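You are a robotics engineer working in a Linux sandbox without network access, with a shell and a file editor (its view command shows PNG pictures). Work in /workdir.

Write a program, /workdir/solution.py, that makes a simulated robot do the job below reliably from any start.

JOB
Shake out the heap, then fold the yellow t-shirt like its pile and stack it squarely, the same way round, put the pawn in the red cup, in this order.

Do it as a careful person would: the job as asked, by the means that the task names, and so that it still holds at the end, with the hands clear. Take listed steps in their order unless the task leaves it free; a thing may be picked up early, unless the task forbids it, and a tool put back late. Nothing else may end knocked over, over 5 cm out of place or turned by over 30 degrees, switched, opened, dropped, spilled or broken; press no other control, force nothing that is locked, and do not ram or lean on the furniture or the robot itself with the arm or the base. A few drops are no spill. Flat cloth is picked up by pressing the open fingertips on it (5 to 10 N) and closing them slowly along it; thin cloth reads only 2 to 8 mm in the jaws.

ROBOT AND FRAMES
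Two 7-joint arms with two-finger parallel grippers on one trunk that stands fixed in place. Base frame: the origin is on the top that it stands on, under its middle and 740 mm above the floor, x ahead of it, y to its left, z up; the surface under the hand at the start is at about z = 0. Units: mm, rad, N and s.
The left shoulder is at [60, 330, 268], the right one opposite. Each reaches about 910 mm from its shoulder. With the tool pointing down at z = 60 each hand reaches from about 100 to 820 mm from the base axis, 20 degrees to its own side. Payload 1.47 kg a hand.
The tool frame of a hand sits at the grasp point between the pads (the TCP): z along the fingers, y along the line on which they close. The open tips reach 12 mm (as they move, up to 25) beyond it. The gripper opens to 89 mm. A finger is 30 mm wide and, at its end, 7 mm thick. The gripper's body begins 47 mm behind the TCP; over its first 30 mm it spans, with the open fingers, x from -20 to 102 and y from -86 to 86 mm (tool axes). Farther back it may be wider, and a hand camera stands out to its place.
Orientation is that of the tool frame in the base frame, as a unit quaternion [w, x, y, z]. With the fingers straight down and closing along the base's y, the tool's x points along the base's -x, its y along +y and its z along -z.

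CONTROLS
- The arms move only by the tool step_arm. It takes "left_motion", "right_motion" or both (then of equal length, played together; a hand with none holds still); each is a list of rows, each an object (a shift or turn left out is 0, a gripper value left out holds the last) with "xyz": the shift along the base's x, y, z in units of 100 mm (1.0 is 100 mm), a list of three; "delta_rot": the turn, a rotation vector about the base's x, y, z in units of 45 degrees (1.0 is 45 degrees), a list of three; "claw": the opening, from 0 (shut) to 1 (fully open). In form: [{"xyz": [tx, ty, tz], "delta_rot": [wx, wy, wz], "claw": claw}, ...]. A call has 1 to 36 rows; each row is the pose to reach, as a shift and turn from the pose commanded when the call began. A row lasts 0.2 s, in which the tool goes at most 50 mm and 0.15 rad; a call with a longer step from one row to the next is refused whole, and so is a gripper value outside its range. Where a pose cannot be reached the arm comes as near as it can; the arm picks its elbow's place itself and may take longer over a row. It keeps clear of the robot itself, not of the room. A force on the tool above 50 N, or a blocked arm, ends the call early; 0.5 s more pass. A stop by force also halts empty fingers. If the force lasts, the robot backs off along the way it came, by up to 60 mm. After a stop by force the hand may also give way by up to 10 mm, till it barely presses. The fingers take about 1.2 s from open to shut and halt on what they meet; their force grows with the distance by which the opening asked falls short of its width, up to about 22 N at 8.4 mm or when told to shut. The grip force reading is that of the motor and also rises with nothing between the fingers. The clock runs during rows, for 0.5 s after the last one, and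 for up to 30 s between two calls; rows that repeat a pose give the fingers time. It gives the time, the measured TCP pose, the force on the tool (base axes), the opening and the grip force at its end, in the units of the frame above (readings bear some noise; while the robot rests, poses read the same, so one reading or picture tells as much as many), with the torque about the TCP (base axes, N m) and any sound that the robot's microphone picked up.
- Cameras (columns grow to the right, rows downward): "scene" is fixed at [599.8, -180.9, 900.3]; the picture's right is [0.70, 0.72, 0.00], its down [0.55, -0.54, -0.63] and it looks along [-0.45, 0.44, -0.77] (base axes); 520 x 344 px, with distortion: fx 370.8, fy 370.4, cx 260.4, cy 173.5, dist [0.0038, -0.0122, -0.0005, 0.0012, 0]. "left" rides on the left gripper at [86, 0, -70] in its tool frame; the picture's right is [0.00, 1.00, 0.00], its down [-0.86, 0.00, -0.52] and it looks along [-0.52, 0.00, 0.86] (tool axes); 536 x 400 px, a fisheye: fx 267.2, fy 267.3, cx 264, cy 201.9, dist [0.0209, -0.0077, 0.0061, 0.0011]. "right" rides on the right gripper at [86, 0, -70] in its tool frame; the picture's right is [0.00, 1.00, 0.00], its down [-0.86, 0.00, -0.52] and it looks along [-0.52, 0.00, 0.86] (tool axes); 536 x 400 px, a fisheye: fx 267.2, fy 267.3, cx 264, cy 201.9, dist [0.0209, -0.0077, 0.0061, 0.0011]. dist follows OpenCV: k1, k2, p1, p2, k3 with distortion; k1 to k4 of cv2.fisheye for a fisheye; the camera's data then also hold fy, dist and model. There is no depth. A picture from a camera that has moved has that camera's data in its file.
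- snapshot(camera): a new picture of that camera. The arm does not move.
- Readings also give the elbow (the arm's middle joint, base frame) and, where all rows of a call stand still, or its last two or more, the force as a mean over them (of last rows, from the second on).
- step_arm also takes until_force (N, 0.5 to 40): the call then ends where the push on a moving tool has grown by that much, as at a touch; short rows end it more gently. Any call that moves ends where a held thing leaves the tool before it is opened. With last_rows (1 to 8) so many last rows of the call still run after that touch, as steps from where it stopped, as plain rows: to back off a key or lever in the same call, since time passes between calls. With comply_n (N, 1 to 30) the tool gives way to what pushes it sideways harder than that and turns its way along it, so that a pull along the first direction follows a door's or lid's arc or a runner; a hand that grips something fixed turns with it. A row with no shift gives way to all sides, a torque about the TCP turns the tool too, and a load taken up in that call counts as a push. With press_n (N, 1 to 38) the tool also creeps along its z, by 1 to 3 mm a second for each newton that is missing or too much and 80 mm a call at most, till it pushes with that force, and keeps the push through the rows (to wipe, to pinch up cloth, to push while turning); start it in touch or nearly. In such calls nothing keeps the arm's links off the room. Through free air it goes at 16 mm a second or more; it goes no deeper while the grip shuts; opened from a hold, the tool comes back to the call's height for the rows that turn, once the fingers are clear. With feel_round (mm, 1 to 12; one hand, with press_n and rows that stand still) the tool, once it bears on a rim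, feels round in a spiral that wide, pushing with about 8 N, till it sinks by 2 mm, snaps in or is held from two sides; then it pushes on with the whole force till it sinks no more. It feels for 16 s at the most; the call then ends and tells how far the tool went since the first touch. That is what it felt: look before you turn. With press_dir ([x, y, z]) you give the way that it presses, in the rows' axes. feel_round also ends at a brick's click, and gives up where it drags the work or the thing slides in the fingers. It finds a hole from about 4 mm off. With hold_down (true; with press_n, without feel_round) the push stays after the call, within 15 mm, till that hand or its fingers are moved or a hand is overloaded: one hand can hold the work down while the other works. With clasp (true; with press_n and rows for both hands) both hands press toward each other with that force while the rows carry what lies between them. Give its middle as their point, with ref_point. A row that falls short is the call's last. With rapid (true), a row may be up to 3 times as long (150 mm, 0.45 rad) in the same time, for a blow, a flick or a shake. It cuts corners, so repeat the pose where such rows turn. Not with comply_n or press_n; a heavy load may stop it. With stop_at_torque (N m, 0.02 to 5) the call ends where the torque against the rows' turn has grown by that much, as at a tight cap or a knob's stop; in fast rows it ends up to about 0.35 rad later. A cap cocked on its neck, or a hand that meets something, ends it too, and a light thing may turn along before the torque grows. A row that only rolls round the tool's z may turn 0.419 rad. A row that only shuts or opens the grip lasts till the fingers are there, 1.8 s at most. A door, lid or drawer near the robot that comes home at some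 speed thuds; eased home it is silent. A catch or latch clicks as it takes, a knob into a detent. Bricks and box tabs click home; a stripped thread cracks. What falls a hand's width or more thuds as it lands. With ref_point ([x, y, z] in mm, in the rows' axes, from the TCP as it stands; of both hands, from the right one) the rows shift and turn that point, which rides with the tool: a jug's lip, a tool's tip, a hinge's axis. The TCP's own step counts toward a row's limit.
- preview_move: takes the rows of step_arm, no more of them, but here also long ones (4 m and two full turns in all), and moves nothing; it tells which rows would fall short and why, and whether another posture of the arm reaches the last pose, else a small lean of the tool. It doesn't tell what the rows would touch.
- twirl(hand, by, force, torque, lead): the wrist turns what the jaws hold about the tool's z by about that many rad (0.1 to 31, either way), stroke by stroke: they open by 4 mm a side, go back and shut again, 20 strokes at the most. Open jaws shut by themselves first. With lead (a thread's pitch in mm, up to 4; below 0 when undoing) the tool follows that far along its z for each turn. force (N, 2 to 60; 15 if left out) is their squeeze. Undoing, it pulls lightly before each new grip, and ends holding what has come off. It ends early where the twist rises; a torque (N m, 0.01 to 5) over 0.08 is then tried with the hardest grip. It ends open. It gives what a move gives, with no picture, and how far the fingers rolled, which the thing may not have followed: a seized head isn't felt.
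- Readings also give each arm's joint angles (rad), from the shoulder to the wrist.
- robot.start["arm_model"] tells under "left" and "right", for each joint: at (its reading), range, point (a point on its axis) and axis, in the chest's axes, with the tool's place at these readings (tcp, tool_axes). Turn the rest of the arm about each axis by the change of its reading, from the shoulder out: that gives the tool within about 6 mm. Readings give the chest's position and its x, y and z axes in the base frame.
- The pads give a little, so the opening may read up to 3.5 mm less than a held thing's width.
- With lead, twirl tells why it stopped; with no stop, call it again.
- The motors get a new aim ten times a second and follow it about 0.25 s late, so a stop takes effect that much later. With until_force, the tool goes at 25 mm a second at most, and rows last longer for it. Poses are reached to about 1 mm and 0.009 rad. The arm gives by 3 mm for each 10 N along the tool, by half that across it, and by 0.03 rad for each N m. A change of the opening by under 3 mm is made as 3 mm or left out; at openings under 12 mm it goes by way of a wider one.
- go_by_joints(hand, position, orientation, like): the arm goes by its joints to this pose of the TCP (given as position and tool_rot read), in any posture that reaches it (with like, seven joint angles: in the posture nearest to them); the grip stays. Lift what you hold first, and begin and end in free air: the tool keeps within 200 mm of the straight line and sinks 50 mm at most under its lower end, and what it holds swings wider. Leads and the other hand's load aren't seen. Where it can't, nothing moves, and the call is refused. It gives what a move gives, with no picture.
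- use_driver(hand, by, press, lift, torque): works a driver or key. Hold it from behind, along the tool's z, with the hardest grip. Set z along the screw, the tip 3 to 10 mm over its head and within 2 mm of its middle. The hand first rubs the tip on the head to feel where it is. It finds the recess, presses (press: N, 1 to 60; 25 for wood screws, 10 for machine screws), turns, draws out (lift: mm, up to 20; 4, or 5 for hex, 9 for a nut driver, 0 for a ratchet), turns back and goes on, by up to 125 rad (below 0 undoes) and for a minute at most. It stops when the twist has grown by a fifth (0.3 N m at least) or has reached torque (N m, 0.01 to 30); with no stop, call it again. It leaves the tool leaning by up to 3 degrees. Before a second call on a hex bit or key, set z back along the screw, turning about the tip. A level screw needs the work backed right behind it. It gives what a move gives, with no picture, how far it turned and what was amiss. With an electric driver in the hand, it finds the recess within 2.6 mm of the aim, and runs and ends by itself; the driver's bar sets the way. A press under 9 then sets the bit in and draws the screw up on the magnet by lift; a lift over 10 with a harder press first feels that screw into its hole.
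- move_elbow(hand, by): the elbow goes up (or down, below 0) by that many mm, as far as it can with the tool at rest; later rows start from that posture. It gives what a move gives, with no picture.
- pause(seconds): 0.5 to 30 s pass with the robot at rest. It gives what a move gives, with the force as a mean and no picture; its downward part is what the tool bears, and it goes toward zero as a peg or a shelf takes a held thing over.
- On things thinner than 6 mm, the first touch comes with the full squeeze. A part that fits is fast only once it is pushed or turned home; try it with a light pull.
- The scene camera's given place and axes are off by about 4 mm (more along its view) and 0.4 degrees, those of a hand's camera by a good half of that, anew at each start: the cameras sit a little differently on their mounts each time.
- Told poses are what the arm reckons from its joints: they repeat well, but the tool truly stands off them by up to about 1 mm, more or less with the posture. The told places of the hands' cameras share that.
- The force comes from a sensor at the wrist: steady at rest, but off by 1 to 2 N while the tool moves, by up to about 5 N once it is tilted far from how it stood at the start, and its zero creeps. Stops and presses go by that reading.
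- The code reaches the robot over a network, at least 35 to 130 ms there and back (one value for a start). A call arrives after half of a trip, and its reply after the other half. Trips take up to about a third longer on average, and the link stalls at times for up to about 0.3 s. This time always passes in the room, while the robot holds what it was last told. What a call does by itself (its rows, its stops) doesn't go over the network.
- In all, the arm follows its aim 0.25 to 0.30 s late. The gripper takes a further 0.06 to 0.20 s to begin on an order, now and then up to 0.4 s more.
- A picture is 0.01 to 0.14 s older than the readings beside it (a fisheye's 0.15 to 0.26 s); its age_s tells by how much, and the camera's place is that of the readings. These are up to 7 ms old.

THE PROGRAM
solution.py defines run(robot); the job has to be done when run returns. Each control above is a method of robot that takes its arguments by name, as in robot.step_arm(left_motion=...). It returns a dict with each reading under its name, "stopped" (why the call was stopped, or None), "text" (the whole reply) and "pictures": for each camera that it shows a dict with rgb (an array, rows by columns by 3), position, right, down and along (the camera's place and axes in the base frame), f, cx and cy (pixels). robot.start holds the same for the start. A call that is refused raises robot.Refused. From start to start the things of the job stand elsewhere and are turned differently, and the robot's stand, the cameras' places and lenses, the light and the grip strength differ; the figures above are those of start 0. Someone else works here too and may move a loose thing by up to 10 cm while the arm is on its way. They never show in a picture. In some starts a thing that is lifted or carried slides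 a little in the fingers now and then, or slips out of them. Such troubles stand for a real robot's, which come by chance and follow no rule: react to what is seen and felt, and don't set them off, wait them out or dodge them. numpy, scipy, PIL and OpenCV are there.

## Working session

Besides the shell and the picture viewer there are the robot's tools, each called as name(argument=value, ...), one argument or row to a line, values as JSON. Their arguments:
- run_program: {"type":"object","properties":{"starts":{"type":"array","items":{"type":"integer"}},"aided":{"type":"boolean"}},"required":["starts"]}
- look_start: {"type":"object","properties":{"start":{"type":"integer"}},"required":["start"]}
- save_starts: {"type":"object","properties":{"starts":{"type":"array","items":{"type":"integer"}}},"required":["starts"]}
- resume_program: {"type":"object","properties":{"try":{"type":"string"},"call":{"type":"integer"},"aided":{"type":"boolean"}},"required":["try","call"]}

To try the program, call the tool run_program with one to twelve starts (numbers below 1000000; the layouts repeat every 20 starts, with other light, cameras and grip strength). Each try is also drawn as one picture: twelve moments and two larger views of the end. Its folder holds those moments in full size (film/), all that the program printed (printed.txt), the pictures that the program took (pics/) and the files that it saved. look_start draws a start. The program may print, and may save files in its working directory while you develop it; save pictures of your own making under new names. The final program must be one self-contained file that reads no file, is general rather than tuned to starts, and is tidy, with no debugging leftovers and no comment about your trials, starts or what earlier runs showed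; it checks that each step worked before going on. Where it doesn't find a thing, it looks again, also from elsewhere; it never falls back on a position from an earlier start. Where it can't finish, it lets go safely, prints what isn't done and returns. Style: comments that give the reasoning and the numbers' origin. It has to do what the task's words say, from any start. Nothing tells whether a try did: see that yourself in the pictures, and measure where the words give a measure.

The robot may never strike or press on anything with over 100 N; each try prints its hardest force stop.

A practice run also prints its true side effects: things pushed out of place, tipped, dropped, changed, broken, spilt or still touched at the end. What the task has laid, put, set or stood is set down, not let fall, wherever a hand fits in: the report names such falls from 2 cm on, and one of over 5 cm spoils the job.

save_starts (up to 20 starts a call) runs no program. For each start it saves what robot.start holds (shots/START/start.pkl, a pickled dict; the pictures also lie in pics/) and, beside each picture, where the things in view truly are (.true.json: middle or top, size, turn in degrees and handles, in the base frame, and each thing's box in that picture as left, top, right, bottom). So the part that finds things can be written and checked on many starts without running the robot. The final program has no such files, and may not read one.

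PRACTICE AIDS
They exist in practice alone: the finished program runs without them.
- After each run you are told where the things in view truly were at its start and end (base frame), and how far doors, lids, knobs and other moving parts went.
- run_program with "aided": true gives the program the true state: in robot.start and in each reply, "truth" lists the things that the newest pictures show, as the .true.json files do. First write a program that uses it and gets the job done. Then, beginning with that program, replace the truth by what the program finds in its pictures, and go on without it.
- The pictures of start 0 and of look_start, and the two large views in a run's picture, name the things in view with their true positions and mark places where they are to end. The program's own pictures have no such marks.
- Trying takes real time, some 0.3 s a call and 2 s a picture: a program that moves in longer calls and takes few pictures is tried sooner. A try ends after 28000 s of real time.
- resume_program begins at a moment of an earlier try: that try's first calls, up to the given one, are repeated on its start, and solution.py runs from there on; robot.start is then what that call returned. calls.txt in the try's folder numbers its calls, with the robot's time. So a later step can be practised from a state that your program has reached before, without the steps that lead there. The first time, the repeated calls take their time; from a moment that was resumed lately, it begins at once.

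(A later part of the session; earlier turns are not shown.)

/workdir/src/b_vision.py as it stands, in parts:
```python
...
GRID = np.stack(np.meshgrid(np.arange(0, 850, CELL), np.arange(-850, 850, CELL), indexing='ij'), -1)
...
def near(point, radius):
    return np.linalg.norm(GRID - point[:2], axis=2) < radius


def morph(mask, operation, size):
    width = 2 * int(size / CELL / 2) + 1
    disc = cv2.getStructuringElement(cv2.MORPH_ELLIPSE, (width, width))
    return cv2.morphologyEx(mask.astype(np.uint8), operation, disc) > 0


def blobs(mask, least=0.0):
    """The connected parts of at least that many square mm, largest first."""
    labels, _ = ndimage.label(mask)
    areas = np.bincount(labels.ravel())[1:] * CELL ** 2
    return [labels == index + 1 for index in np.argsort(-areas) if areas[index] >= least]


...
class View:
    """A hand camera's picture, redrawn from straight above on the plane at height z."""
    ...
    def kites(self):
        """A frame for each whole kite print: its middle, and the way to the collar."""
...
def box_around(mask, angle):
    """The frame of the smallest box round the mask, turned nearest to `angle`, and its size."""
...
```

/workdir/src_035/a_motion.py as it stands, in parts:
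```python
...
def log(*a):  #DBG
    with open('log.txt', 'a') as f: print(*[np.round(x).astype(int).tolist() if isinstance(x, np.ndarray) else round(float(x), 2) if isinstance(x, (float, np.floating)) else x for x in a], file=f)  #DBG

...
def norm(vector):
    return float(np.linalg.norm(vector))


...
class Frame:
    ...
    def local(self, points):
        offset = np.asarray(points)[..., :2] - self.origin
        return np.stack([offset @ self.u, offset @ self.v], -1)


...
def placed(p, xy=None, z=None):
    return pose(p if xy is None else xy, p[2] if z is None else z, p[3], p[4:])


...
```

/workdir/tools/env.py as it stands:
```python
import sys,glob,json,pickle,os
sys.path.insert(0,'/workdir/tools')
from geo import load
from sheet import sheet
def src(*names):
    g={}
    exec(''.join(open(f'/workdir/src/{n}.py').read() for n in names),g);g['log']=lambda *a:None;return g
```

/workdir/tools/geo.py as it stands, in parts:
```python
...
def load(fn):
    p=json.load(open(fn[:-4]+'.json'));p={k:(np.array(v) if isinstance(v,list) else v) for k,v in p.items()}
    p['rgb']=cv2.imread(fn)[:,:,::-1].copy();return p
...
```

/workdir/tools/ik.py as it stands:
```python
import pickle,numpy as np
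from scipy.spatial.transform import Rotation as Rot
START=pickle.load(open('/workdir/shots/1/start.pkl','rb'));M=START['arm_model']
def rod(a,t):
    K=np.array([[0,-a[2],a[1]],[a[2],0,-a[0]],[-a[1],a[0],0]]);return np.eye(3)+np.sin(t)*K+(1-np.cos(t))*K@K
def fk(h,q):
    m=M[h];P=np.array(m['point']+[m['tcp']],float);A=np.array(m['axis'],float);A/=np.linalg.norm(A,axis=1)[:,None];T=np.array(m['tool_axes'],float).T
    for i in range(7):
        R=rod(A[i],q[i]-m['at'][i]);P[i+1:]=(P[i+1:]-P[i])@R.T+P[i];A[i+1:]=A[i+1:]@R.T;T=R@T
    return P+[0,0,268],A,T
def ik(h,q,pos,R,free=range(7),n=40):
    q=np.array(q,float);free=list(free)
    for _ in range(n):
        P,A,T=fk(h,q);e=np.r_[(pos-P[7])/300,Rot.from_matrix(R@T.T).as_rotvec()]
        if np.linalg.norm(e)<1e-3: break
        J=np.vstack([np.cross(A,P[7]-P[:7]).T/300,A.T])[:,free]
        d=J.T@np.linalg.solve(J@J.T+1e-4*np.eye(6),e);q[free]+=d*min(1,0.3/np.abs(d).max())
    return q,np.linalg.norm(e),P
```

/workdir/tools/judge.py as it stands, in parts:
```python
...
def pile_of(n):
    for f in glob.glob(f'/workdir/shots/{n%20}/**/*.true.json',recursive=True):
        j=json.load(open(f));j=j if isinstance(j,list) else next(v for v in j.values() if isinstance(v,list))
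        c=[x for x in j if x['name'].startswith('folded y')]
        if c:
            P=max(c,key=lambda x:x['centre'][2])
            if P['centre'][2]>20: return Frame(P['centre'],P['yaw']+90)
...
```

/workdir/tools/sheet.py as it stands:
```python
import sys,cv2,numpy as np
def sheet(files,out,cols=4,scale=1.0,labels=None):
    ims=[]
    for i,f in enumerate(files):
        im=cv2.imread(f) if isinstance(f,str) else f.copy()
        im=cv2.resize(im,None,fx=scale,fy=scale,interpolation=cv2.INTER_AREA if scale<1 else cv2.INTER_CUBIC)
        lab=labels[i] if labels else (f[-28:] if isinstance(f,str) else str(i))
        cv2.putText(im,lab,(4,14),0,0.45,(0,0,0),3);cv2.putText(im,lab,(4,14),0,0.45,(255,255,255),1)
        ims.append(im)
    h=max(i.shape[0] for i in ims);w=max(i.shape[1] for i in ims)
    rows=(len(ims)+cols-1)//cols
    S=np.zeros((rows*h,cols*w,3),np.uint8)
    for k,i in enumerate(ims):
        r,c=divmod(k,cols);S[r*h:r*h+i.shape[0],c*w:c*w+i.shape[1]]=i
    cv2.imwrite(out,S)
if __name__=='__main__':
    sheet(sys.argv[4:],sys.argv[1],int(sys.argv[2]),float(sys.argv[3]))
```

View /workdir/view/p.png

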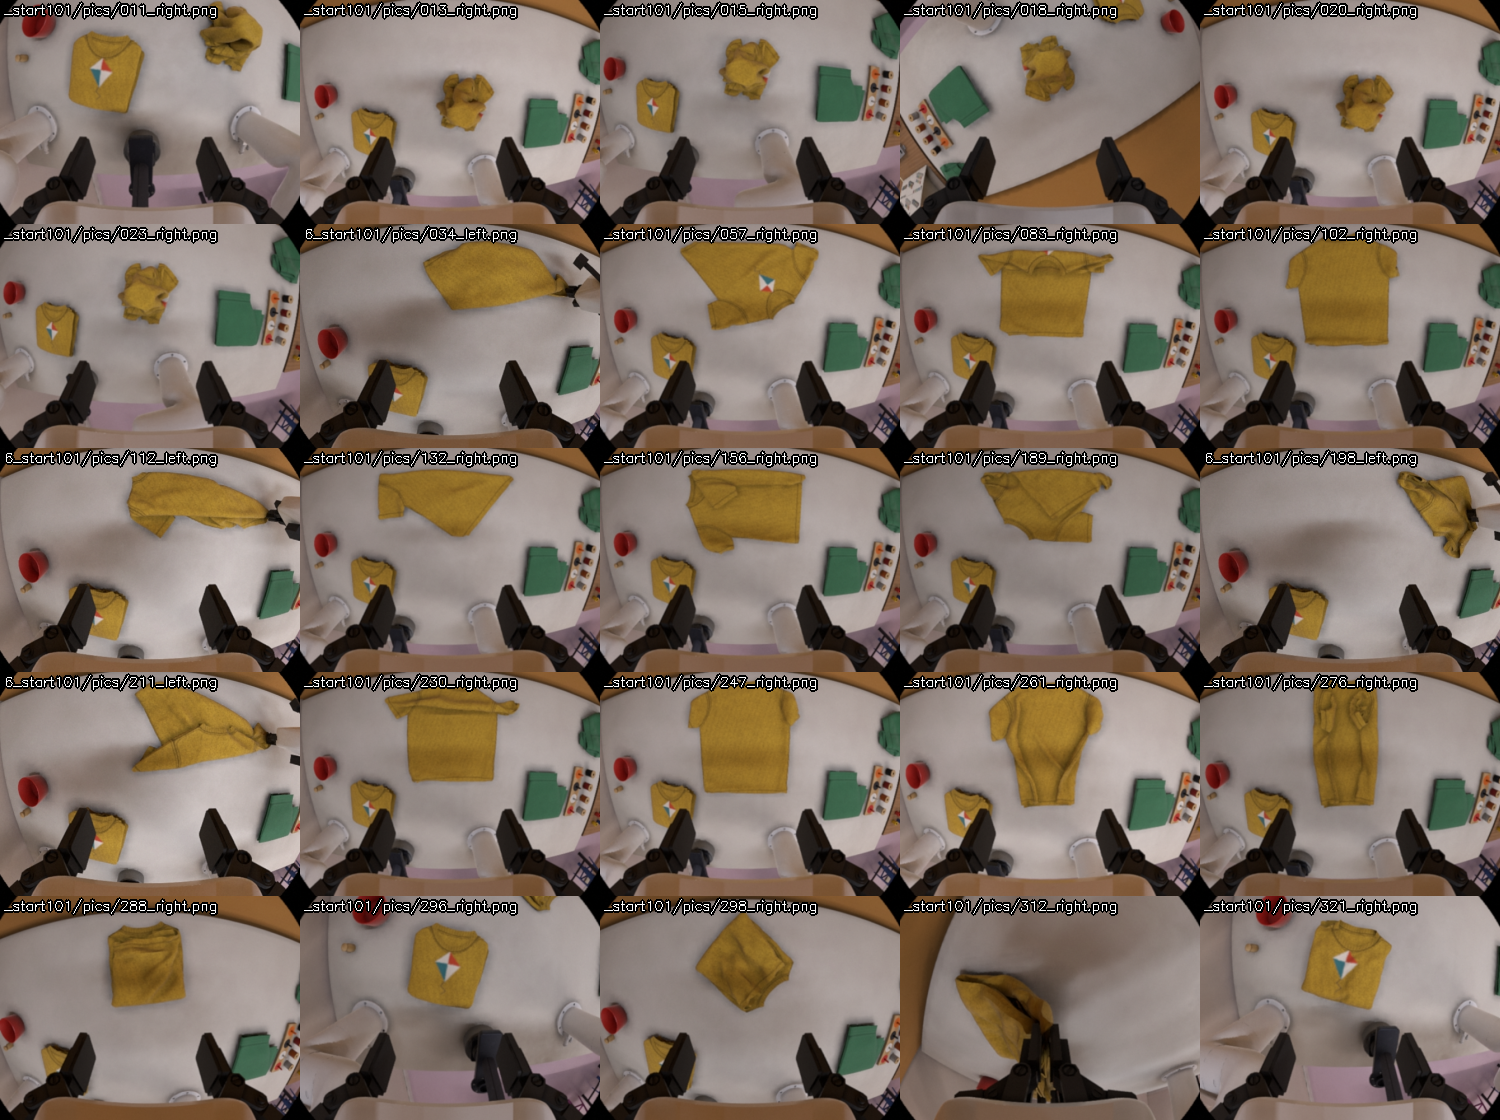

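run_program(
  starts=[102,105,108,111,114,116,117,119,120,123,133,141],
)

```text
start 102: the program ran to its end; ended at 287 s after 148 calls; force stops 0; side effects: none; picture: runs/037_start102/film.png
truly, at the start (base frame, mm): yellow t-shirt middle [321.0, -243.0, 35.0], its own corners (two of the hem, then the upper outer ends) [[222.0, -261.0, 2.0], [309.0, -280.0, 2.0], [399.0, -306.0, 6.0], [283.0, -151.0, 1.0]], the middle of its top edge [417.0, -206.0, 8.0], 23% lying open; pawn middle [201.0, 314.0, 23.0], turned -117.0 degrees; red cup middle [409.0, 218.0, 29.0], turned -91.0 degrees; folded yellow t-shirt middle [230.0, 102.0, 30.0], turned -100.0 degrees; folded yellow t-shirt middle [222.0, 96.0, 10.0], turned -103.0 degrees
truly, at the end (base frame, mm): yellow t-shirt middle [216.0, 108.0, 55.0], its own corners (two of the hem, then the upper outer ends) [[321.0, 120.0, 65.0], [305.0, 36.0, 57.0], [245.0, 40.0, 51.0], [209.0, 154.0, 56.0]], the middle of its top edge [301.0, 84.0, 58.0], 27% lying open; pawn middle [412.0, 222.0, 27.0], turned 159.0 degrees; red cup middle [409.0, 218.0, 29.0], turned -91.0 degrees; folded yellow t-shirt middle [230.0, 102.0, 30.0], turned -100.0 degrees; folded yellow t-shirt middle [222.0, 96.0, 10.0], turned -103.0 degrees

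start 105: the program ran to its end; ended at 326 s after 169 calls; force stops 0; side effects: none; picture: runs/037_start105/film.png
truly, at the start (base frame, mm): yellow t-shirt middle [319.0, -237.0, 35.0], its own corners (two of the hem, then the upper outer ends) [[418.0, -219.0, 2.0], [331.0, -200.0, 2.0], [241.0, -174.0, 6.0], [357.0, -329.0, 1.0]], the middle of its top edge [223.0, -274.0, 8.0], 22% lying open; pawn middle [157.0, 268.0, 23.0], turned -67.0 degrees; red cup middle [321.0, 273.0, 29.0], turned -110.0 degrees; folded yellow t-shirt middle [274.0, 69.0, 30.0], turned -75.0 degrees; folded yellow t-shirt middle [270.0, 64.0, 10.0], turned -78.0 degrees
truly, at the end (base frame, mm): yellow t-shirt middle [262.0, 63.0, 55.0], its own corners (two of the hem, then the upper outer ends) [[336.0, 122.0, 51.0], [344.0, 31.0, 55.0], [300.0, 4.0, 54.0], [244.0, 96.0, 52.0]], the middle of its top edge [357.0, 84.0, 53.0], 27% lying open; pawn middle [319.0, 281.0, 27.0], turned -98.0 degrees; red cup middle [322.0, 272.0, 29.0], turned -110.0 degrees; folded yellow t-shirt middle [274.0, 69.0, 30.0], turned -75.0 degrees; folded yellow t-shirt middle [270.0, 64.0, 10.0], turned -78.0 degrees

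start 108: the program ran to its end; ended at 318 s after 169 calls; force stops 0; side effects: none; picture: runs/037_start108/film.png
truly, at the start (base frame, mm): yellow t-shirt middle [319.0, -237.0, 35.0], its own corners (two of the hem, then the upper outer ends) [[418.0, -219.0, 2.0], [331.0, -200.0, 2.0], [241.0, -174.0, 6.0], [357.0, -329.0, 1.0]], the middle of its top edge [223.0, -274.0, 8.0], 22% lying open; pawn middle [161.0, 214.0, 23.0], turned -65.0 degrees; red cup middle [281.0, 384.0, 29.0], turned -64.0 degrees; folded yellow t-shirt middle [257.0, 69.0, 30.0], turned -99.0 degrees; folded yellow t-shirt middle [249.0, 63.0, 10.0], turned -102.0 degrees
truly, at the end (base frame, mm): yellow t-shirt middle [241.0, 65.0, 55.0], its own corners (two of the hem, then the upper outer ends) [[329.0, 85.0, 55.0], [323.0, 28.0, 54.0], [230.0, 11.0, 50.0], [241.0, 92.0, 48.0]], the middle of its top edge [336.0, 48.0, 56.0], 27% lying open; pawn middle [282.0, 385.0, 27.0], turned -94.0 degrees; red cup middle [281.0, 384.0, 29.0], turned -64.0 degrees; folded yellow t-shirt middle [257.0, 69.0, 30.0], turned -99.0 degrees; folded yellow t-shirt middle [249.0, 63.0, 10.0], turned -102.0 degrees

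start 111: the program ran to its end; ended at 281 s after 149 calls; force stops 0; side effects: none; picture: runs/037_start111/film.png
truly, at the start (base frame, mm): yellow t-shirt middle [321.0, -243.0, 35.0], its own corners (two of the hem, then the upper outer ends) [[222.0, -261.0, 2.0], [309.0, -280.0, 2.0], [399.0, -306.0, 6.0], [283.0, -151.0, 1.0]], the middle of its top edge [417.0, -206.0, 8.0], 23% lying open; pawn middle [194.0, 232.0, 23.0], turned -128.0 degrees; red cup middle [344.0, 313.0, 29.0], turned -59.0 degrees; folded yellow t-shirt middle [316.0, 35.0, 30.0], turned -76.0 degrees; folded yellow t-shirt middle [312.0, 30.0, 10.0], turned -79.0 degrees
truly, at the end (base frame, mm): yellow t-shirt middle [303.0, 32.0, 54.0], its own corners (two of the hem, then the upper outer ends) [[387.0, 92.0, 54.0], [391.0, -3.0, 54.0], [342.0, -6.0, 52.0], [298.0, 67.0, 53.0]], the middle of its top edge [392.0, 48.0, 61.0], 27% lying open; pawn middle [346.0, 316.0, 27.0], turned -159.0 degrees; red cup middle [344.0, 313.0, 29.0], turned -59.0 degrees; folded yellow t-shirt middle [316.0, 35.0, 30.0], turned -76.0 degrees; folded yellow t-shirt middle [312.0, 30.0, 10.0], turned -79.0 degrees

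start 114: the program ran to its end; ended at 613 s after 318 calls; force stops 0; side effects: none; picture: runs/037_start114/film.png
truly, at the start (base frame, mm): yellow t-shirt middle [321.0, -243.0, 35.0], its own corners (two of the hem, then the upper outer ends) [[222.0, -261.0, 2.0], [309.0, -280.0, 2.0], [399.0, -306.0, 6.0], [283.0, -151.0, 1.0]], the middle of its top edge [417.0, -206.0, 8.0], 23% lying open; pawn middle [154.0, 262.0, 23.0], turned -61.0 degrees; red cup middle [336.0, 358.0, 29.0], turned -69.0 degrees; folded yellow t-shirt middle [321.0, 35.0, 30.0], turned -70.0 degrees; folded yellow t-shirt middle [317.0, 31.0, 10.0], turned -73.0 degrees
truly, at the end (base frame, mm): yellow t-shirt middle [309.0, 26.0, 54.0], its own corners (two of the hem, then the upper outer ends) [[382.0, 86.0, 50.0], [405.0, 34.0, 51.0], [323.0, -5.0, 49.0], [292.0, 73.0, 60.0]], the middle of its top edge [394.0, 64.0, 48.0], 27% lying open; pawn middle [329.0, 362.0, 27.0], turned -91.0 degrees; red cup middle [336.0, 357.0, 29.0], turned -70.0 degrees; folded yellow t-shirt middle [321.0, 35.0, 30.0], turned -70.0 degrees; folded yellow t-shirt middle [317.0, 31.0, 10.0], turned -73.0 degrees

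start 116: the program ran to its end; ended at 442 s after 237 calls; force stops 9, the hardest at 108 N; side effects: none; picture: runs/037_start116/film.png
truly, at the start (base frame, mm): yellow t-shirt middle [371.0, 7.0, 35.0], its own corners (two of the hem, then the upper outer ends) [[272.0, -11.0, 2.0], [359.0, -30.0, 2.0], [449.0, -56.0, 6.0], [333.0, 99.0, 1.0]], the middle of its top edge [467.0, 44.0, 8.0], 23% lying open; pawn middle [173.0, 604.0, 23.0], turned -95.0 degrees; red cup middle [342.0, 578.0, 29.0], turned -69.0 degrees; folded yellow t-shirt middle [396.0, 312.0, 30.0], turned -97.0 degrees; folded yellow t-shirt middle [389.0, 305.0, 10.0], turned -100.0 degrees
truly, at the end (base frame, mm): yellow t-shirt middle [387.0, 310.0, 55.0], its own corners (two of the hem, then the upper outer ends) [[480.0, 333.0, 50.0], [472.0, 267.0, 51.0], [431.0, 248.0, 49.0], [369.0, 348.0, 56.0]], the middle of its top edge [477.0, 303.0, 55.0], 26% lying open; pawn middle [204.0, 698.0, 23.0], turned -93.0 degrees; red cup middle [342.0, 578.0, 29.0], turned -69.0 degrees; folded green shorts middle [296.0, -337.0, 23.0], turned -89.0 degrees; reel holder middle [310.0, -500.0, 22.0], turned 0.0 degrees; folded green shorts middle [283.0, -347.0, 7.0], turned -91.0 degrees; black cord reel middle [402.0, -580.0, 21.0], turned -90.0 degrees; red cord reel middle [341.0, -580.0, 21.0], turned -90.0 degrees; orange cord reel middle [279.0, -580.0, 21.0], turned -90.0 degrees; green shorts middle [574.0, -591.0, 22.0], its own corners (two of the hem, then the upper outer ends) [[551.0, -647.0, 2.0], [557.0, -539.0, 1.0], [580.0, -544.0, 15.0], [602.0, -552.0, 1.0]], the middle of its top edge [559.0, -505.0, 24.0], 28% lying open; white cord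 reel middle [217.0, -580.0, 21.0], turned -90.0 degrees; folded yellow t-shirt middle [396.0, 312.0, 30.0], turned -97.0 degrees
Not done: the pawn is not in the red cup (stopped in row 13 (left hand): the force on the tool passed its limit at 50 N (the readings are from after the stop); the commanded pose is now the measured one).

start 117: the program ran to its end; ended at 349 s after 181 calls; force stops 0; side effects: none; picture: runs/037_start117/film.png
truly, at the start (base frame, mm): yellow t-shirt middle [319.0, -237.0, 35.0], its own corners (two of the hem, then the upper outer ends) [[418.0, -219.0, 2.0], [331.0, -200.0, 2.0], [241.0, -174.0, 6.0], [357.0, -329.0, 1.0]], the middle of its top edge [223.0, -274.0, 8.0], 22% lying open; pawn middle [184.0, 282.0, 23.0], turned -122.0 degrees; red cup middle [357.0, 314.0, 29.0], turned -74.0 degrees; folded yellow t-shirt middle [376.0, 67.0, 30.0], turned -63.0 degrees; folded yellow t-shirt middle [373.0, 59.0, 10.0], turned -66.0 degrees
truly, at the end (base frame, mm): yellow t-shirt middle [369.0, 61.0, 54.0], its own corners (two of the hem, then the upper outer ends) [[440.0, 142.0, 57.0], [470.0, 79.0, 58.0], [367.0, 24.0, 50.0], [354.0, 96.0, 49.0]], the middle of its top edge [446.0, 103.0, 58.0], 28% lying open; pawn middle [357.0, 309.0, 16.0], turned -30.0 degrees; red cup middle [358.0, 314.0, 29.0], turned -74.0 degrees; folded yellow t-shirt middle [376.0, 67.0, 30.0], turned -63.0 degrees; folded yellow t-shirt middle [373.0, 59.0, 10.0], turned -66.0 degrees

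start 119: the program ran to its end; ended at 293 s after 152 calls; force stops 0; side effects: none; picture: runs/037_start119/film.png
truly, at the start (base frame, mm): yellow t-shirt middle [321.0, -243.0, 35.0], its own corners (two of the hem, then the upper outer ends) [[222.0, -261.0, 2.0], [309.0, -280.0, 2.0], [399.0, -306.0, 6.0], [283.0, -151.0, 1.0]], the middle of its top edge [417.0, -206.0, 8.0], 23% lying open; pawn middle [171.0, 217.0, 23.0], turned -120.0 degrees; red cup middle [288.0, 240.0, 29.0], turned -97.0 degrees; folded yellow t-shirt middle [330.0, -2.0, 30.0], turned -109.0 degrees; folded yellow t-shirt middle [318.0, -8.0, 10.0], turned -112.0 degrees
truly, at the end (base frame, mm): yellow t-shirt middle [318.0, -1.0, 55.0], its own corners (two of the hem, then the upper outer ends) [[412.0, 3.0, 50.0], [387.0, -48.0, 51.0], [341.0, -67.0, 57.0], [323.0, 13.0, 46.0]], the middle of its top edge [402.0, -44.0, 55.0], 27% lying open; pawn middle [287.0, 241.0, 27.0], turned -135.0 degrees; red cup middle [288.0, 240.0, 29.0], turned -97.0 degrees; folded yellow t-shirt middle [330.0, -2.0, 30.0], turned -109.0 degrees; folded yellow t-shirt middle [318.0, -8.0, 10.0], turned -112.0 degrees

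start 120: the program ran to its end; ended at 1002 s after 496 calls; force stops 0; side effects: none; picture: runs/037_start120/film.png
truly, at the start (base frame, mm): yellow t-shirt middle [369.0, 13.0, 35.0], its own corners (two of the hem, then the upper outer ends) [[468.0, 31.0, 2.0], [381.0, 50.0, 2.0], [291.0, 76.0, 6.0], [407.0, -79.0, 1.0]], the middle of its top edge [273.0, -24.0, 8.0], 22% lying open; pawn middle [217.0, 608.0, 23.0], turned -74.0 degrees; red cup middle [342.0, 625.0, 29.0], turned -106.0 degrees; folded yellow t-shirt middle [399.0, 292.0, 30.0], turned -66.0 degrees; folded yellow t-shirt middle [396.0, 287.0, 10.0], turned -69.0 degrees
truly, at the end (base frame, mm): yellow t-shirt middle [395.0, 296.0, 56.0], its own corners (two of the hem, then the upper outer ends) [[444.0, 344.0, 56.0], [459.0, 279.0, 55.0], [417.0, 258.0, 56.0], [366.0, 344.0, 63.0]], the middle of its top edge [483.0, 333.0, 62.0], 27% lying open; pawn middle [340.0, 627.0, 27.0], turned -88.0 degrees; red cup middle [342.0, 625.0, 29.0], turned -106.0 degrees; folded green shorts middle [296.0, -337.0, 23.0], turned -89.0 degrees; reel holder middle [310.0, -500.0, 22.0], turned 0.0 degrees; black cord reel middle [402.0, -580.0, 21.0], turned -90.0 degrees; folded green shorts middle [283.0, -347.0, 7.0], turned -91.0 degrees; red cord reel middle [341.0, -580.0, 21.0], turned -90.0 degrees; folded yellow t-shirt middle [399.0, 292.0, 30.0], turned -66.0 degrees; orange cord reel middle [279.0, -580.0, 21.0], turned -90.0 degrees; green shorts middle [575.0, -591.0, 22.0], its own corners (two of the hem, then the upper outer ends) [[552.0, -647.0, 2.0], [557.0, -538.0, 1.0], [580.0, -544.0, 15.0], [602.0, -552.0, 1.0]], the middle of its top edge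 [560.0, -505.0, 24.0], 28% lying open; folded yellow t-shirt middle [396.0, 287.0, 10.0], turned -69.0 degrees; white cord reel middle [218.0, -580.0, 21.0], turned -90.0 degrees

start 123: the program ran to its end; ended at 576 s after 285 calls; force stops 0; side effects: none; picture: runs/037_start123/film.png
truly, at the start (base frame, mm): yellow t-shirt middle [369.0, -187.0, 35.0], its own corners (two of the hem, then the upper outer ends) [[468.0, -169.0, 2.0], [381.0, -150.0, 2.0], [291.0, -124.0, 6.0], [407.0, -279.0, 1.0]], the middle of its top edge [273.0, -224.0, 8.0], 22% lying open; pawn middle [210.0, 421.0, 23.0], turned -114.0 degrees; red cup middle [336.0, 450.0, 29.0], turned -84.0 degrees; folded yellow t-shirt middle [402.0, 108.0, 30.0], turned -81.0 degrees; folded yellow t-shirt middle [397.0, 104.0, 10.0], turned -84.0 degrees
truly, at the end (base frame, mm): yellow t-shirt middle [389.0, 106.0, 55.0], its own corners (two of the hem, then the upper outer ends) [[477.0, 143.0, 59.0], [473.0, 96.0, 56.0], [393.0, 98.0, 54.0], [411.0, 91.0, 59.0]], the middle of its top edge [487.0, 116.0, 59.0], 28% lying open; pawn middle [332.0, 456.0, 27.0], turned -128.0 degrees; red cup middle [337.0, 451.0, 29.0], turned -83.0 degrees; folded green shorts middle [296.0, -537.0, 23.0], turned -89.0 degrees; folded green shorts middle [283.0, -547.0, 7.0], turned -91.0 degrees; folded yellow t-shirt middle [403.0, 112.0, 30.0], turned -82.0 degrees; folded yellow t-shirt middle [398.0, 105.0, 10.0], turned -84.0 degrees

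start 133: the program ran to its end; ended at 326 s after 170 calls; force stops 0; side effects: none; picture: runs/037_start133/film.png
truly, at the start (base frame, mm): yellow t-shirt middle [319.0, -237.0, 35.0], its own corners (two of the hem, then the upper outer ends) [[418.0, -219.0, 2.0], [331.0, -200.0, 2.0], [241.0, -174.0, 6.0], [357.0, -329.0, 1.0]], the middle of its top edge [223.0, -274.0, 8.0], 22% lying open; pawn middle [186.0, 369.0, 23.0], turned -70.0 degrees; red cup middle [410.0, 235.0, 29.0], turned -85.0 degrees; folded yellow t-shirt middle [319.0, -10.0, 30.0], turned -64.0 degrees; folded yellow t-shirt middle [316.0, -17.0, 10.0], turned -67.0 degrees
truly, at the end (base frame, mm): yellow t-shirt middle [308.0, -19.0, 54.0], its own corners (two of the hem, then the upper outer ends) [[380.0, 54.0, 52.0], [405.0, -16.0, 52.0], [352.0, -68.0, 54.0], [283.0, 18.0, 49.0]], the middle of its top edge [387.0, 27.0, 52.0], 27% lying open; pawn middle [413.0, 240.0, 27.0], turned -165.0 degrees; red cup middle [410.0, 235.0, 29.0], turned -85.0 degrees; folded yellow t-shirt middle [319.0, -10.0, 30.0], turned -64.0 degrees; folded yellow t-shirt middle [316.0, -17.0, 10.0], turned -67.0 degrees

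start 141: the program ran to its end; ended at 347 s after 174 calls; force stops 0; side effects: none; picture: runs/037_start141/film.png
truly, at the start (base frame, mm): yellow t-shirt middle [319.0, -237.0, 35.0], its own corners (two of the hem, then the upper outer ends) [[418.0, -219.0, 2.0], [331.0, -200.0, 2.0], [241.0, -174.0, 6.0], [357.0, -329.0, 1.0]], the middle of its top edge [223.0, -274.0, 8.0], 22% lying open; pawn middle [277.0, 366.0, 23.0], turned -62.0 degrees; red cup middle [367.0, 284.0, 29.0], turned -105.0 degrees; folded yellow t-shirt middle [211.0, 98.0, 30.0], turned -102.0 degrees; folded yellow t-shirt middle [202.0, 92.0, 10.0], turned -104.0 degrees
truly, at the end (base frame, mm): yellow t-shirt middle [208.0, 102.0, 56.0], its own corners (two of the hem, then the upper outer ends) [[303.0, 99.0, 59.0], [291.0, 60.0, 69.0], [198.0, 99.0, 50.0], [221.0, 152.0, 50.0]], the middle of its top edge [296.0, 95.0, 63.0], 26% lying open; pawn middle [365.0, 284.0, 27.0], turned -62.0 degrees; red cup middle [367.0, 284.0, 29.0], turned -105.0 degrees; folded yellow t-shirt middle [211.0, 98.0, 30.0], turned -102.0 degrees; folded yellow t-shirt middle [202.0, 92.0, 10.0], turned -104.0 degrees
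```

```bash
cd /workdir; python3 tools/judge.py view/j.png runs/037_*; sed -n '128,175p' runs/037_start116/calls.txt | cut -c1-200; ls runs/037_start116/pics | grep png | tail -24 | tr '\n' ' '; python3 tools/sheet.py view/p.png 3 0.9 $(ls runs/037_start116/pics/*.png | tail -24 | head -6)
```

```text
037_start102 159_right u -79.0 86.0 v -95.0 84.0 size [165. 179.] kite [  6. -14.] -4
037_start105 181_right u -84.0 84.0 v -96.0 85.0 size [168. 181.] kite [ 2. -5.] -1
037_start108 182_right u -87.0 78.0 v -100.0 80.0 size [165. 180.] kite [ -3. -10.] -3
037_start111 160_right u -86.0 84.0 v -96.0 82.0 size [170. 179.] kite [ 1. -5.] -1
037_start114 345_right u -89.0 74.0 v -102.0 80.0 size [164. 182.] kite [-5. -8.] 1
037_start116 /164_left u -83.0 79.0 v -95.0 84.0 size [162. 180.] kite [ 0. -3.] -1
037_start117 179_right u -87.0 79.0 v -90.0 91.0 size [167. 181.] kite [  2. -10.] 5
037_start119 162_right u -88.0 86.0 v -98.0 80.0 size [174. 178.] kite [-4. -8.] -5
037_start120 /535_left u -78.0 92.0 v -84.0 94.0 size [170. 178.] kite [9. 6.] -3
037_start123 312_right u -93.0 85.0 v -93.0 83.0 size [177. 177.] kite [ -5. -11.] 1
037_start133 185_right u -84.0 79.0 v -96.0 82.0 size [163. 178.] kite [  5. -11.] 1
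037_start141 188_right u -83.0 86.0 v -83.0 100.0 size [169. 183.] kite [15. -0.] 4
128 252.5 s step_arm
129 254.5 s go_by_joints
130 256.8 s go_by_joints
131 259.7 s go_by_joints
132 260.1 s snapshot
133 262.1 s go_by_joints
134 262.4 s snapshot
135 264.7 s go_by_joints
136 264.8 s preview_move
137 268.1 s step_arm
138 271.0 s step_arm
139 272.5 s step_arm
140 274.7 s step_arm
141 278.3 s step_arm
142 279.5 s step_arm
143 281.5 s step_arm
144 283.1 s step_arm
145 284.9 s go_by_joints
146 285.2 s snapshot
147 288.2 s go_by_joints
148 288.5 s snapshot
149 292.1 s go_by_joints
150 292.1 s preview_move
151 295.4 s step_arm
152 296.8 s step_arm
153 298.8 s step_arm
154 300.4 s step_arm
155 302.5 s go_by_joints
156 302.9 s snapshot
157 306.6 s go_by_joints
158 307.0 s snapshot
159 310.6 s go_by_joints
160 310.6 s preview_move
161 313.8 s step_arm
162 315.2 s step_arm
163 317.4 s step_arm
164 319.0 s step_arm
165 320.9 s go_by_joints
166 321.3 s snapshot
167 324.2 s go_by_joints
168 324.5 s snapshot
169 327.3 s go_by_joints
170 327.3 s preview_move
171 330.5 s step_arm
172 331.9 s step_arm
173 333.9 s step_arm
174 335.5 s step_arm
175 337.4 s go_by_joints
127_right.png 137_left.png 140_right.png 154_right.png 164_left.png 167_left.png 180_left.png 182_left.png 191_left.png 193_left.png 202_left.png 204_left.png 213_left.png 215_left.png 225_left.png 227_left.png 236_left.png 238_left.png 247_left.png 249_left.png 258_left.png 260_left.png 269_left.png 272_left.png 
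```

View /workdir/runs/037_start116/film.png

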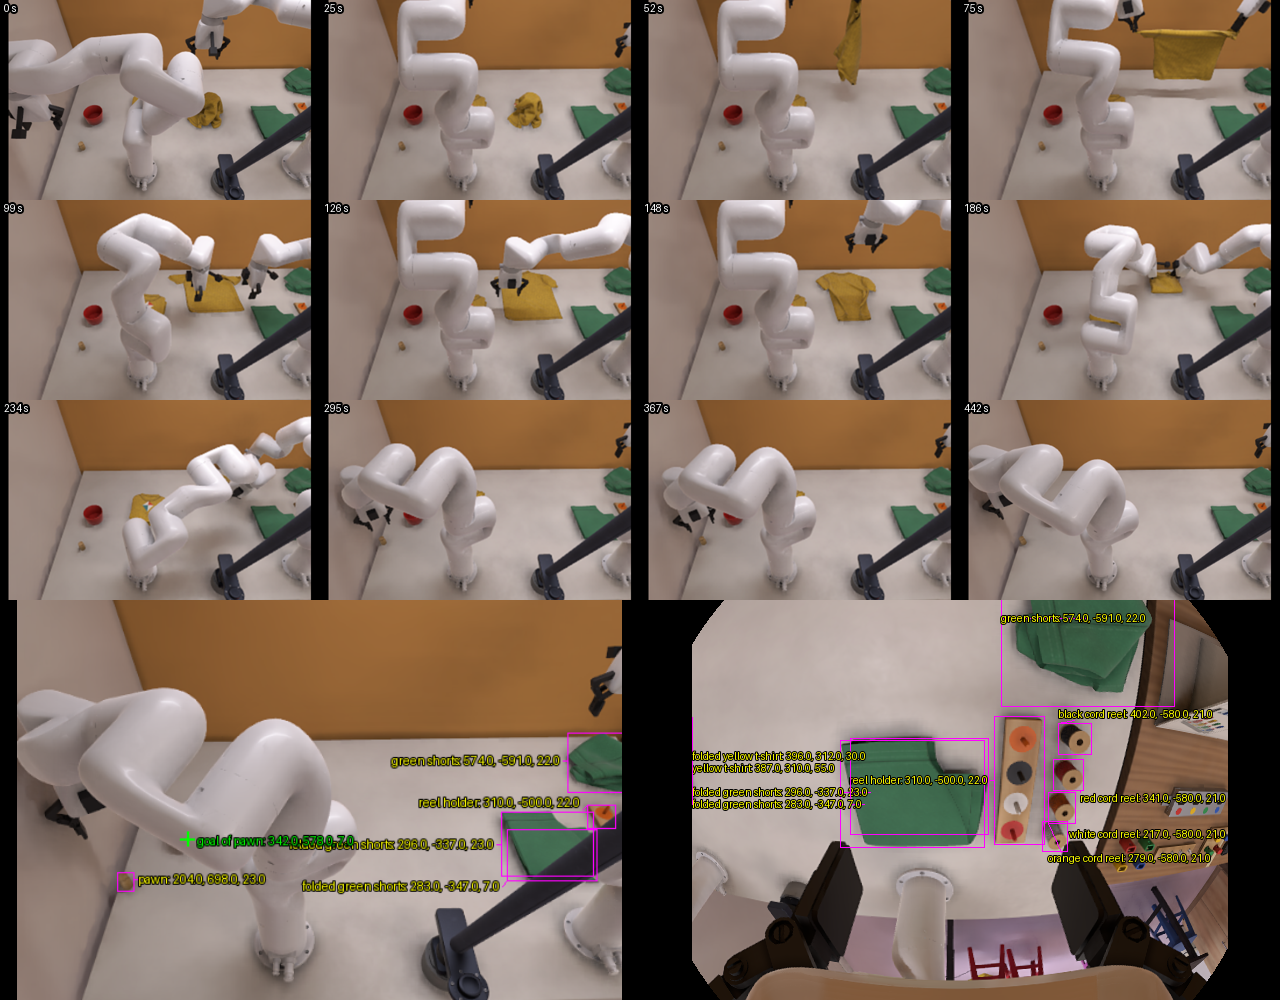

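View /workdir/view/j.png

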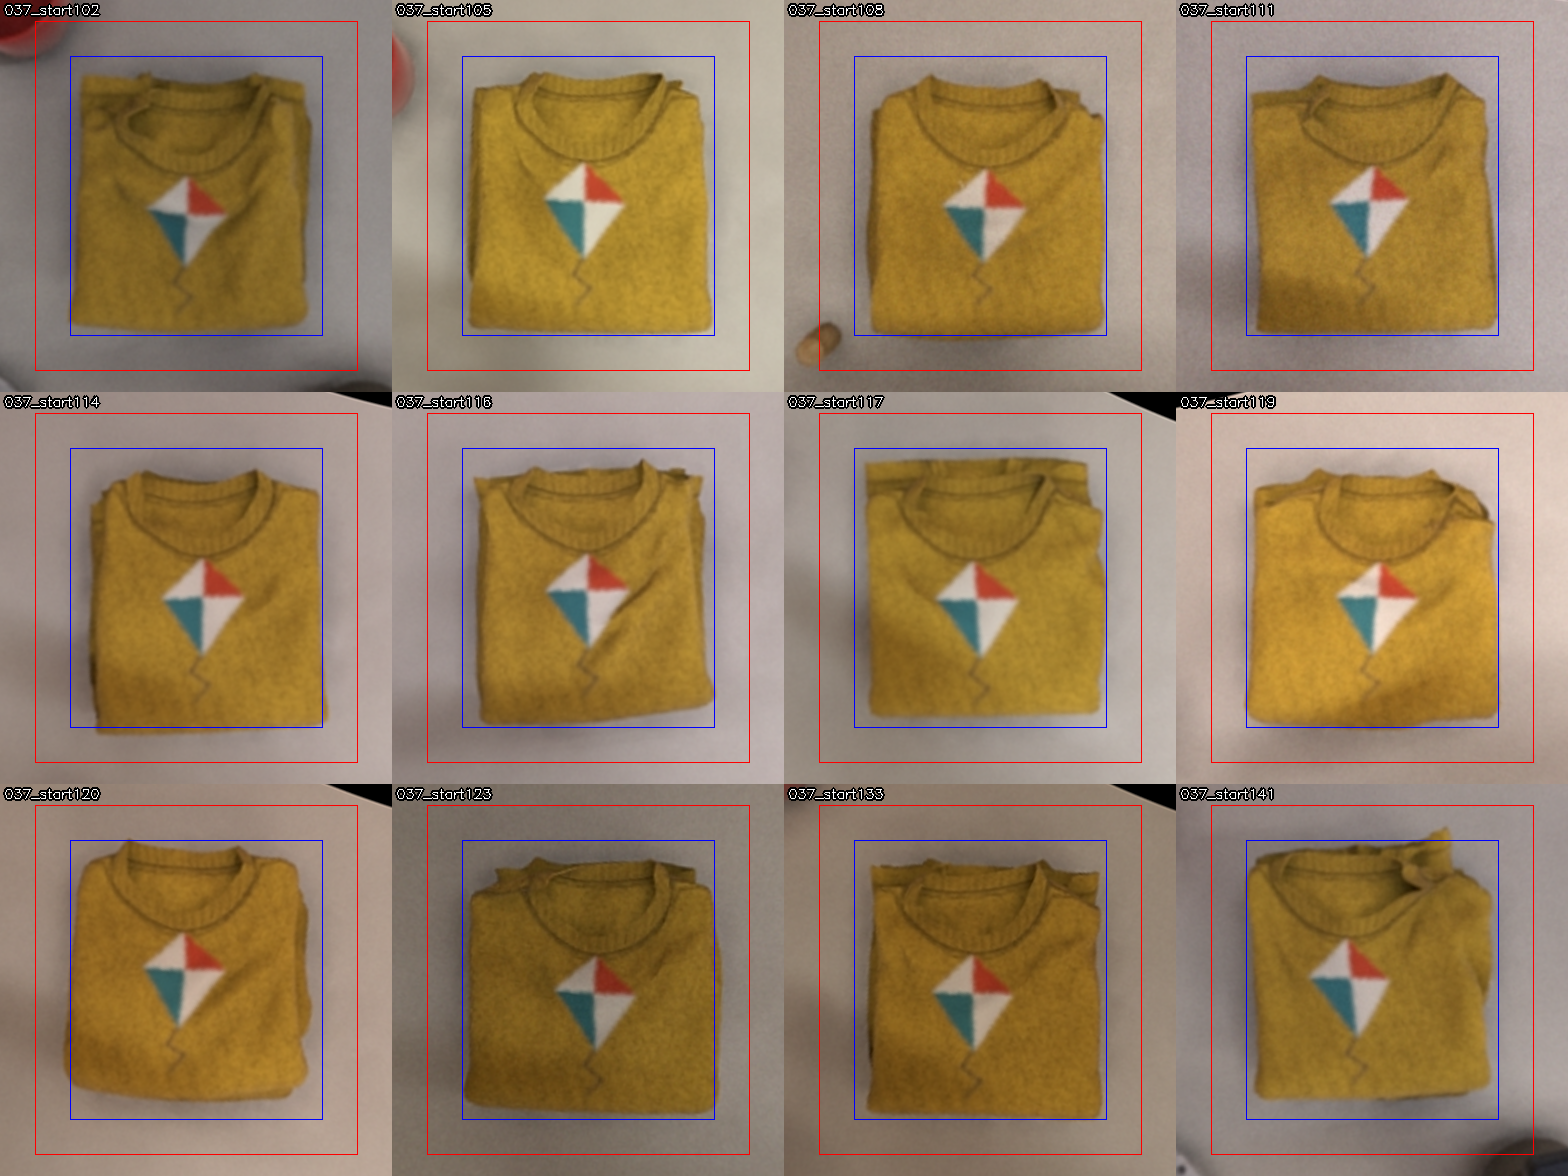

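```bash
cd /workdir; python3 tools/sheet.py view/p.png 4 0.65 runs/037_start116/pics/{167,180,182}_left.png $(ls runs/037_start117/pics/*.png | tail -9); cat tools/fake.py | head -30; grep -h "^plan" runs/03[345]_*/log.txt | awk '{print $(NF-7),$(NF-6)}' | sort | uniq -c | sort -rn | head -12
```

```text
# kinematic stand-in for the robot: follows rows by pseudo-inverse, records clearances
import sys;sys.path.insert(0,'/workdir/tools')
import numpy as np,copy
from ik import fk,ik,START
from scipy.spatial.transform import Rotation as Rot
HULL=np.array([[104,0,-85],[104,0,-115],[-65,0,-125],[-65,0,-165],[0,62,-75],[0,-62,-75],[0,50,-270],[0,-50,-270],[50,0,-270],[-50,0,-270]],float)+[0,0,24.5]
class Fake:
    class Refused(Exception): pass
    def __init__(s):
        s.start=START;s.q={h:np.array(START[h+'_joint angles']) for h in('left','right')};s.o={'left':89,'right':89};s.reset()
    def reset(s): s.m=dict(left=0,far=0,q6=9,err=0,q7=0,q4=9,q4max=0);s.trace=[]
    def rec(s,h,err=0):
        P,A,T=fk(h,s.q[h]);q=s.q[h];m=s.m
        if h=='left':
            n=A[3][:2]/np.linalg.norm(A[3][:2]);n=n*np.sign(n[1]);b=-298*np.sin(q[1])
            y=330+b*np.sin(q[0])+115*abs(n[1])+60*abs(n[0]);m['left']=max(m['left'],y);s.trace.append((round(y),P[7].round().tolist(),q.round(2).tolist()))
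        m['far']=max(m['far'],(P[7]+HULL@T.T)[:,0].max());m['q6']=min(m['q6'],abs(q[5]));m['err']=max(m['err'],err*300);m['q7']=max(m['q7'],abs(q[6]));m['q4']=min(m['q4'],q[3]);m['q4max']=max(m['q4max'],q[3])
    def reading(s):
        r=dict(stopped=None,text='',time_s=0)
        for h in s.q:
            P,A,T=fk(h,s.q[h]);x,y,z,w=Rot.from_matrix(T).as_quat()
            r.update({h+'_position':P[7],h+'_tool_rot':[w,x,y,z],h+'_joint angles':s.q[h].tolist(),h+'_opening':max(5,s.o[h]),h+'_contact_force':[0,0,0],h+'_elbow':P[3]})
        return r
    def step_arm(s,**k):
        for h in s.q:
            if h+'_motion' not in k: continue
            P,A,T=fk(h,s.q[h])
            for row in k[h+'_motion']:
                s.q[h],e,_=ik(h,s.q[h],P[7]+100*np.array(row['xyz']),Rot.from_rotvec(45*np.array(row['delta_rot']),degrees=True).as_matrix()@T,n=12);s.o[h]=89*row['claw'];s.rec(h,e)
        return s.reading()
     25 0, 0]
      5 -29, 8]
      4 -3, 12]
      3 3, 12]
      3 2, 6]
      3 -4, -4]
      3 -3, 5]
      3 -23, 6]
      3 -10, 6]
      2 -8, 8]
      2 -5, 3]
      2 -4, 4]
```

View /workdir/view/p.png

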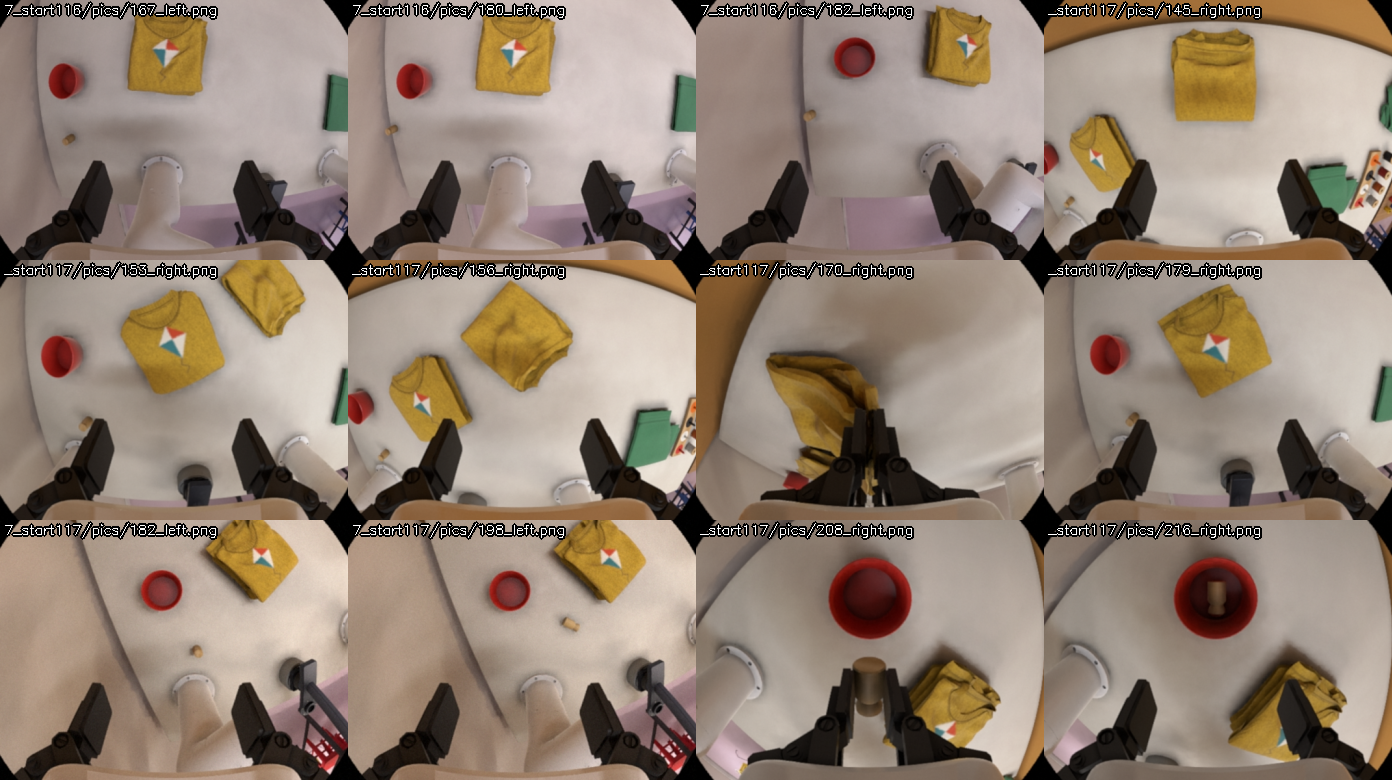

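```bash
cd /workdir; cat > tools/t_flap.py <<'EOF'
import sys,glob,json,cv2,numpy as np;sys.path.insert(0,'/workdir/tools')
from geo import load
from env import src
g=src('a_motion','b_vision');globals().update({k:v for k,v in g.items() if not k.startswith('__')})
exec(open('/workdir/tools/judge.py').read().split('ims=[]')[0].split('\n',6)[6])
for d in sys.argv[1:]:
    F=pile_of(int(d.split('start')[1]));fs=sorted(glob.glob(d+'/v*placed.png'))[:1] or (sorted(glob.glob(d+'/pics/*.png'))[::-1] if not glob.glob(d+'/log.txt') else [])
    for f in fs:
        p=load(f)
        if p['model']=='fisheye' and abs(p['position'][2]-400)<6 and norm(p['position'][:2]-F.origin)<170: break
    else: continue
    v=View(p,58);cl=morph(ndimage.binary_fill_holes(v.yellow),cv2.MORPH_OPEN,4)
    st=next(q for q in blobs(cl,5000) if q[near(F.origin,30)].any());L=F.local(GRID[st])
    k=[k for k in v.kites() if norm(k.origin-F.origin)<70]
    out=[]
    for size in (40,60):
        core=morph(st,cv2.MORPH_OPEN,size);B,_=box_around(core,F.angle);C=B.local(GRID[core]);A=B.local(GRID[st])
        out.append(round(max((A.max(0)-C.max(0)).max(),(C.min(0)-A.min(0)).max())))
    lo,hi=np.percentile(L,(3,97),0);pc=round(max((L.max(0)-hi).max(),(lo-L.min(0)).max()))
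    print(d[5:].ljust(13),'flap',out,'pct',pc,'kite-own',(F.local(k[0].origin)-(lo+hi)/2).round() if k else None,'size',np.ptp(L,axis=0).round()+2)
EOF
python3 tools/t_flap.py runs/032_* runs/035_* runs/036_* runs/037_*
```

```text
032_start201  flap [1, 1] pct 9 kite-own [ 9. -5.] size [184. 191.]
032_start202  flap [3, 3] pct 15 kite-own [-16.  -0.] size [201. 191.]
032_start204  flap [1, 2] pct 11 kite-own [-13. -17.] size [181. 194.]
032_start206  flap [1, 0] pct 12 kite-own [ 1. -2.] size [186. 196.]
032_start209  flap [4, 4] pct 13 kite-own [-1. -1.] size [186. 184.]
032_start210  flap [0, 0] pct 10 kite-own [ 2. -2.] size [166. 189.]
032_start211  flap [1, 2] pct 13 kite-own [-3.  1.] size [189. 193.]
032_start214  flap [1, 2] pct 13 kite-own [ 2. -3.] size [170. 197.]
032_start215  flap [4, 4] pct 12 kite-own [-6.  2.] size [177. 192.]
032_start216  flap [3, 5] pct 14 kite-own [-6. -2.] size [181. 194.]
032_start218  flap [2, 3] pct 14 kite-own [-11.  -2.] size [189. 191.]
032_start219  flap [3, 3] pct 14 kite-own [-11.   3.] size [196. 187.]
035_start242  flap [2, 3] pct 12 kite-own [-8. -4.] size [179. 184.]
035_start245  flap [2, 4] pct 13 kite-own [-5.  4.] size [180. 191.]
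035_start246  flap [3, 3] pct 12 kite-own [-11.   8.] size [184. 196.]
035_start248  flap [2, 3] pct 11 kite-own [-9.  1.] size [180. 190.]
035_start251  flap [2, 3] pct 13 kite-own [-1.  0.] size [187. 185.]
035_start253  flap [3, 3] pct 13 kite-own [ 2. -3.] size [182. 194.]
035_start254  flap [4, 4] pct 12 kite-own [-6. -0.] size [178. 191.]
035_start256  flap [2, 3] pct 12 kite-own [4. 3.] size [190. 190.]
035_start257  flap [3, 4] pct 13 kite-own [1. 5.] size [186. 195.]
035_start259  flap [1, 2] pct 10 kite-own [ 5. -7.] size [171. 187.]
036_start100  flap [3, 4] pct 15 kite-own [1. 4.] size [178. 193.]
036_start101  flap [1, 3] pct 13 kite-own [1. 3.] size [186. 190.]
036_start103  flap [5, 6] pct 17 kite-own [9. 3.] size [176. 196.]
036_start104  flap [1, 2] pct 10 kite-own [2. 6.] size [174. 187.]
036_start106  flap [2, 3] pct 14 kite-own [0. 1.] size [179. 199.]
036_start107  flap [3, 3] pct 10 kite-own [10. -0.] size [187. 190.]
036_start109  flap [2, 2] pct 11 kite-own [-2. -8.] size [179. 194.]
036_start110  flap [1, 2] pct 11 kite-own [2. 4.] size [177. 191.]
036_start112  flap [3, 4] pct 14 kite-own [3. 8.] size [185. 193.]
036_start113  flap [1, 2] pct 10 kite-own [ -5. -10.] size [172. 194.]
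036_start115  flap [2, 2] pct 10 kite-own [2. 0.] size [176. 189.]
036_start118  flap [2, 4] pct 11 kite-own [-6. -2.] size [179. 184.]
037_start102  flap [3, 3] pct 10 kite-own [ 3. -8.] size [175. 187.]
037_start105  flap [2, 4] pct 10 kite-own [2. 1.] size [177. 189.]
037_start108  flap [4, 4] pct 14 kite-own [1. 2.] size [173. 192.]
037_start111  flap [4, 4] pct 13 kite-own [2. 4.] size [178. 188.]
037_start114  flap [1, 2] pct 11 kite-own [2. 4.] size [173. 191.]
037_start116  flap [5, 6] pct 13 kite-own [2. 2.] size [174. 192.]
037_start117  flap [1, 1] pct 8 kite-own [  5. -10.] size [174. 188.]
037_start119  flap [3, 3] pct 11 kite-own [-3.  1.] size [184. 188.]
037_start120  flap [1, 2] pct 13 kite-own [2. 2.] size [180. 188.]
037_start123  flap [3, 4] pct 10 kite-own [-1. -5.] size [187. 185.]
037_start133  flap [2, 3] pct 10 kite-own [ 8. -3.] size [169. 188.]
037_start141  flap [7, 7] pct 18 kite-own [14. -6.] size [179. 195.]
```

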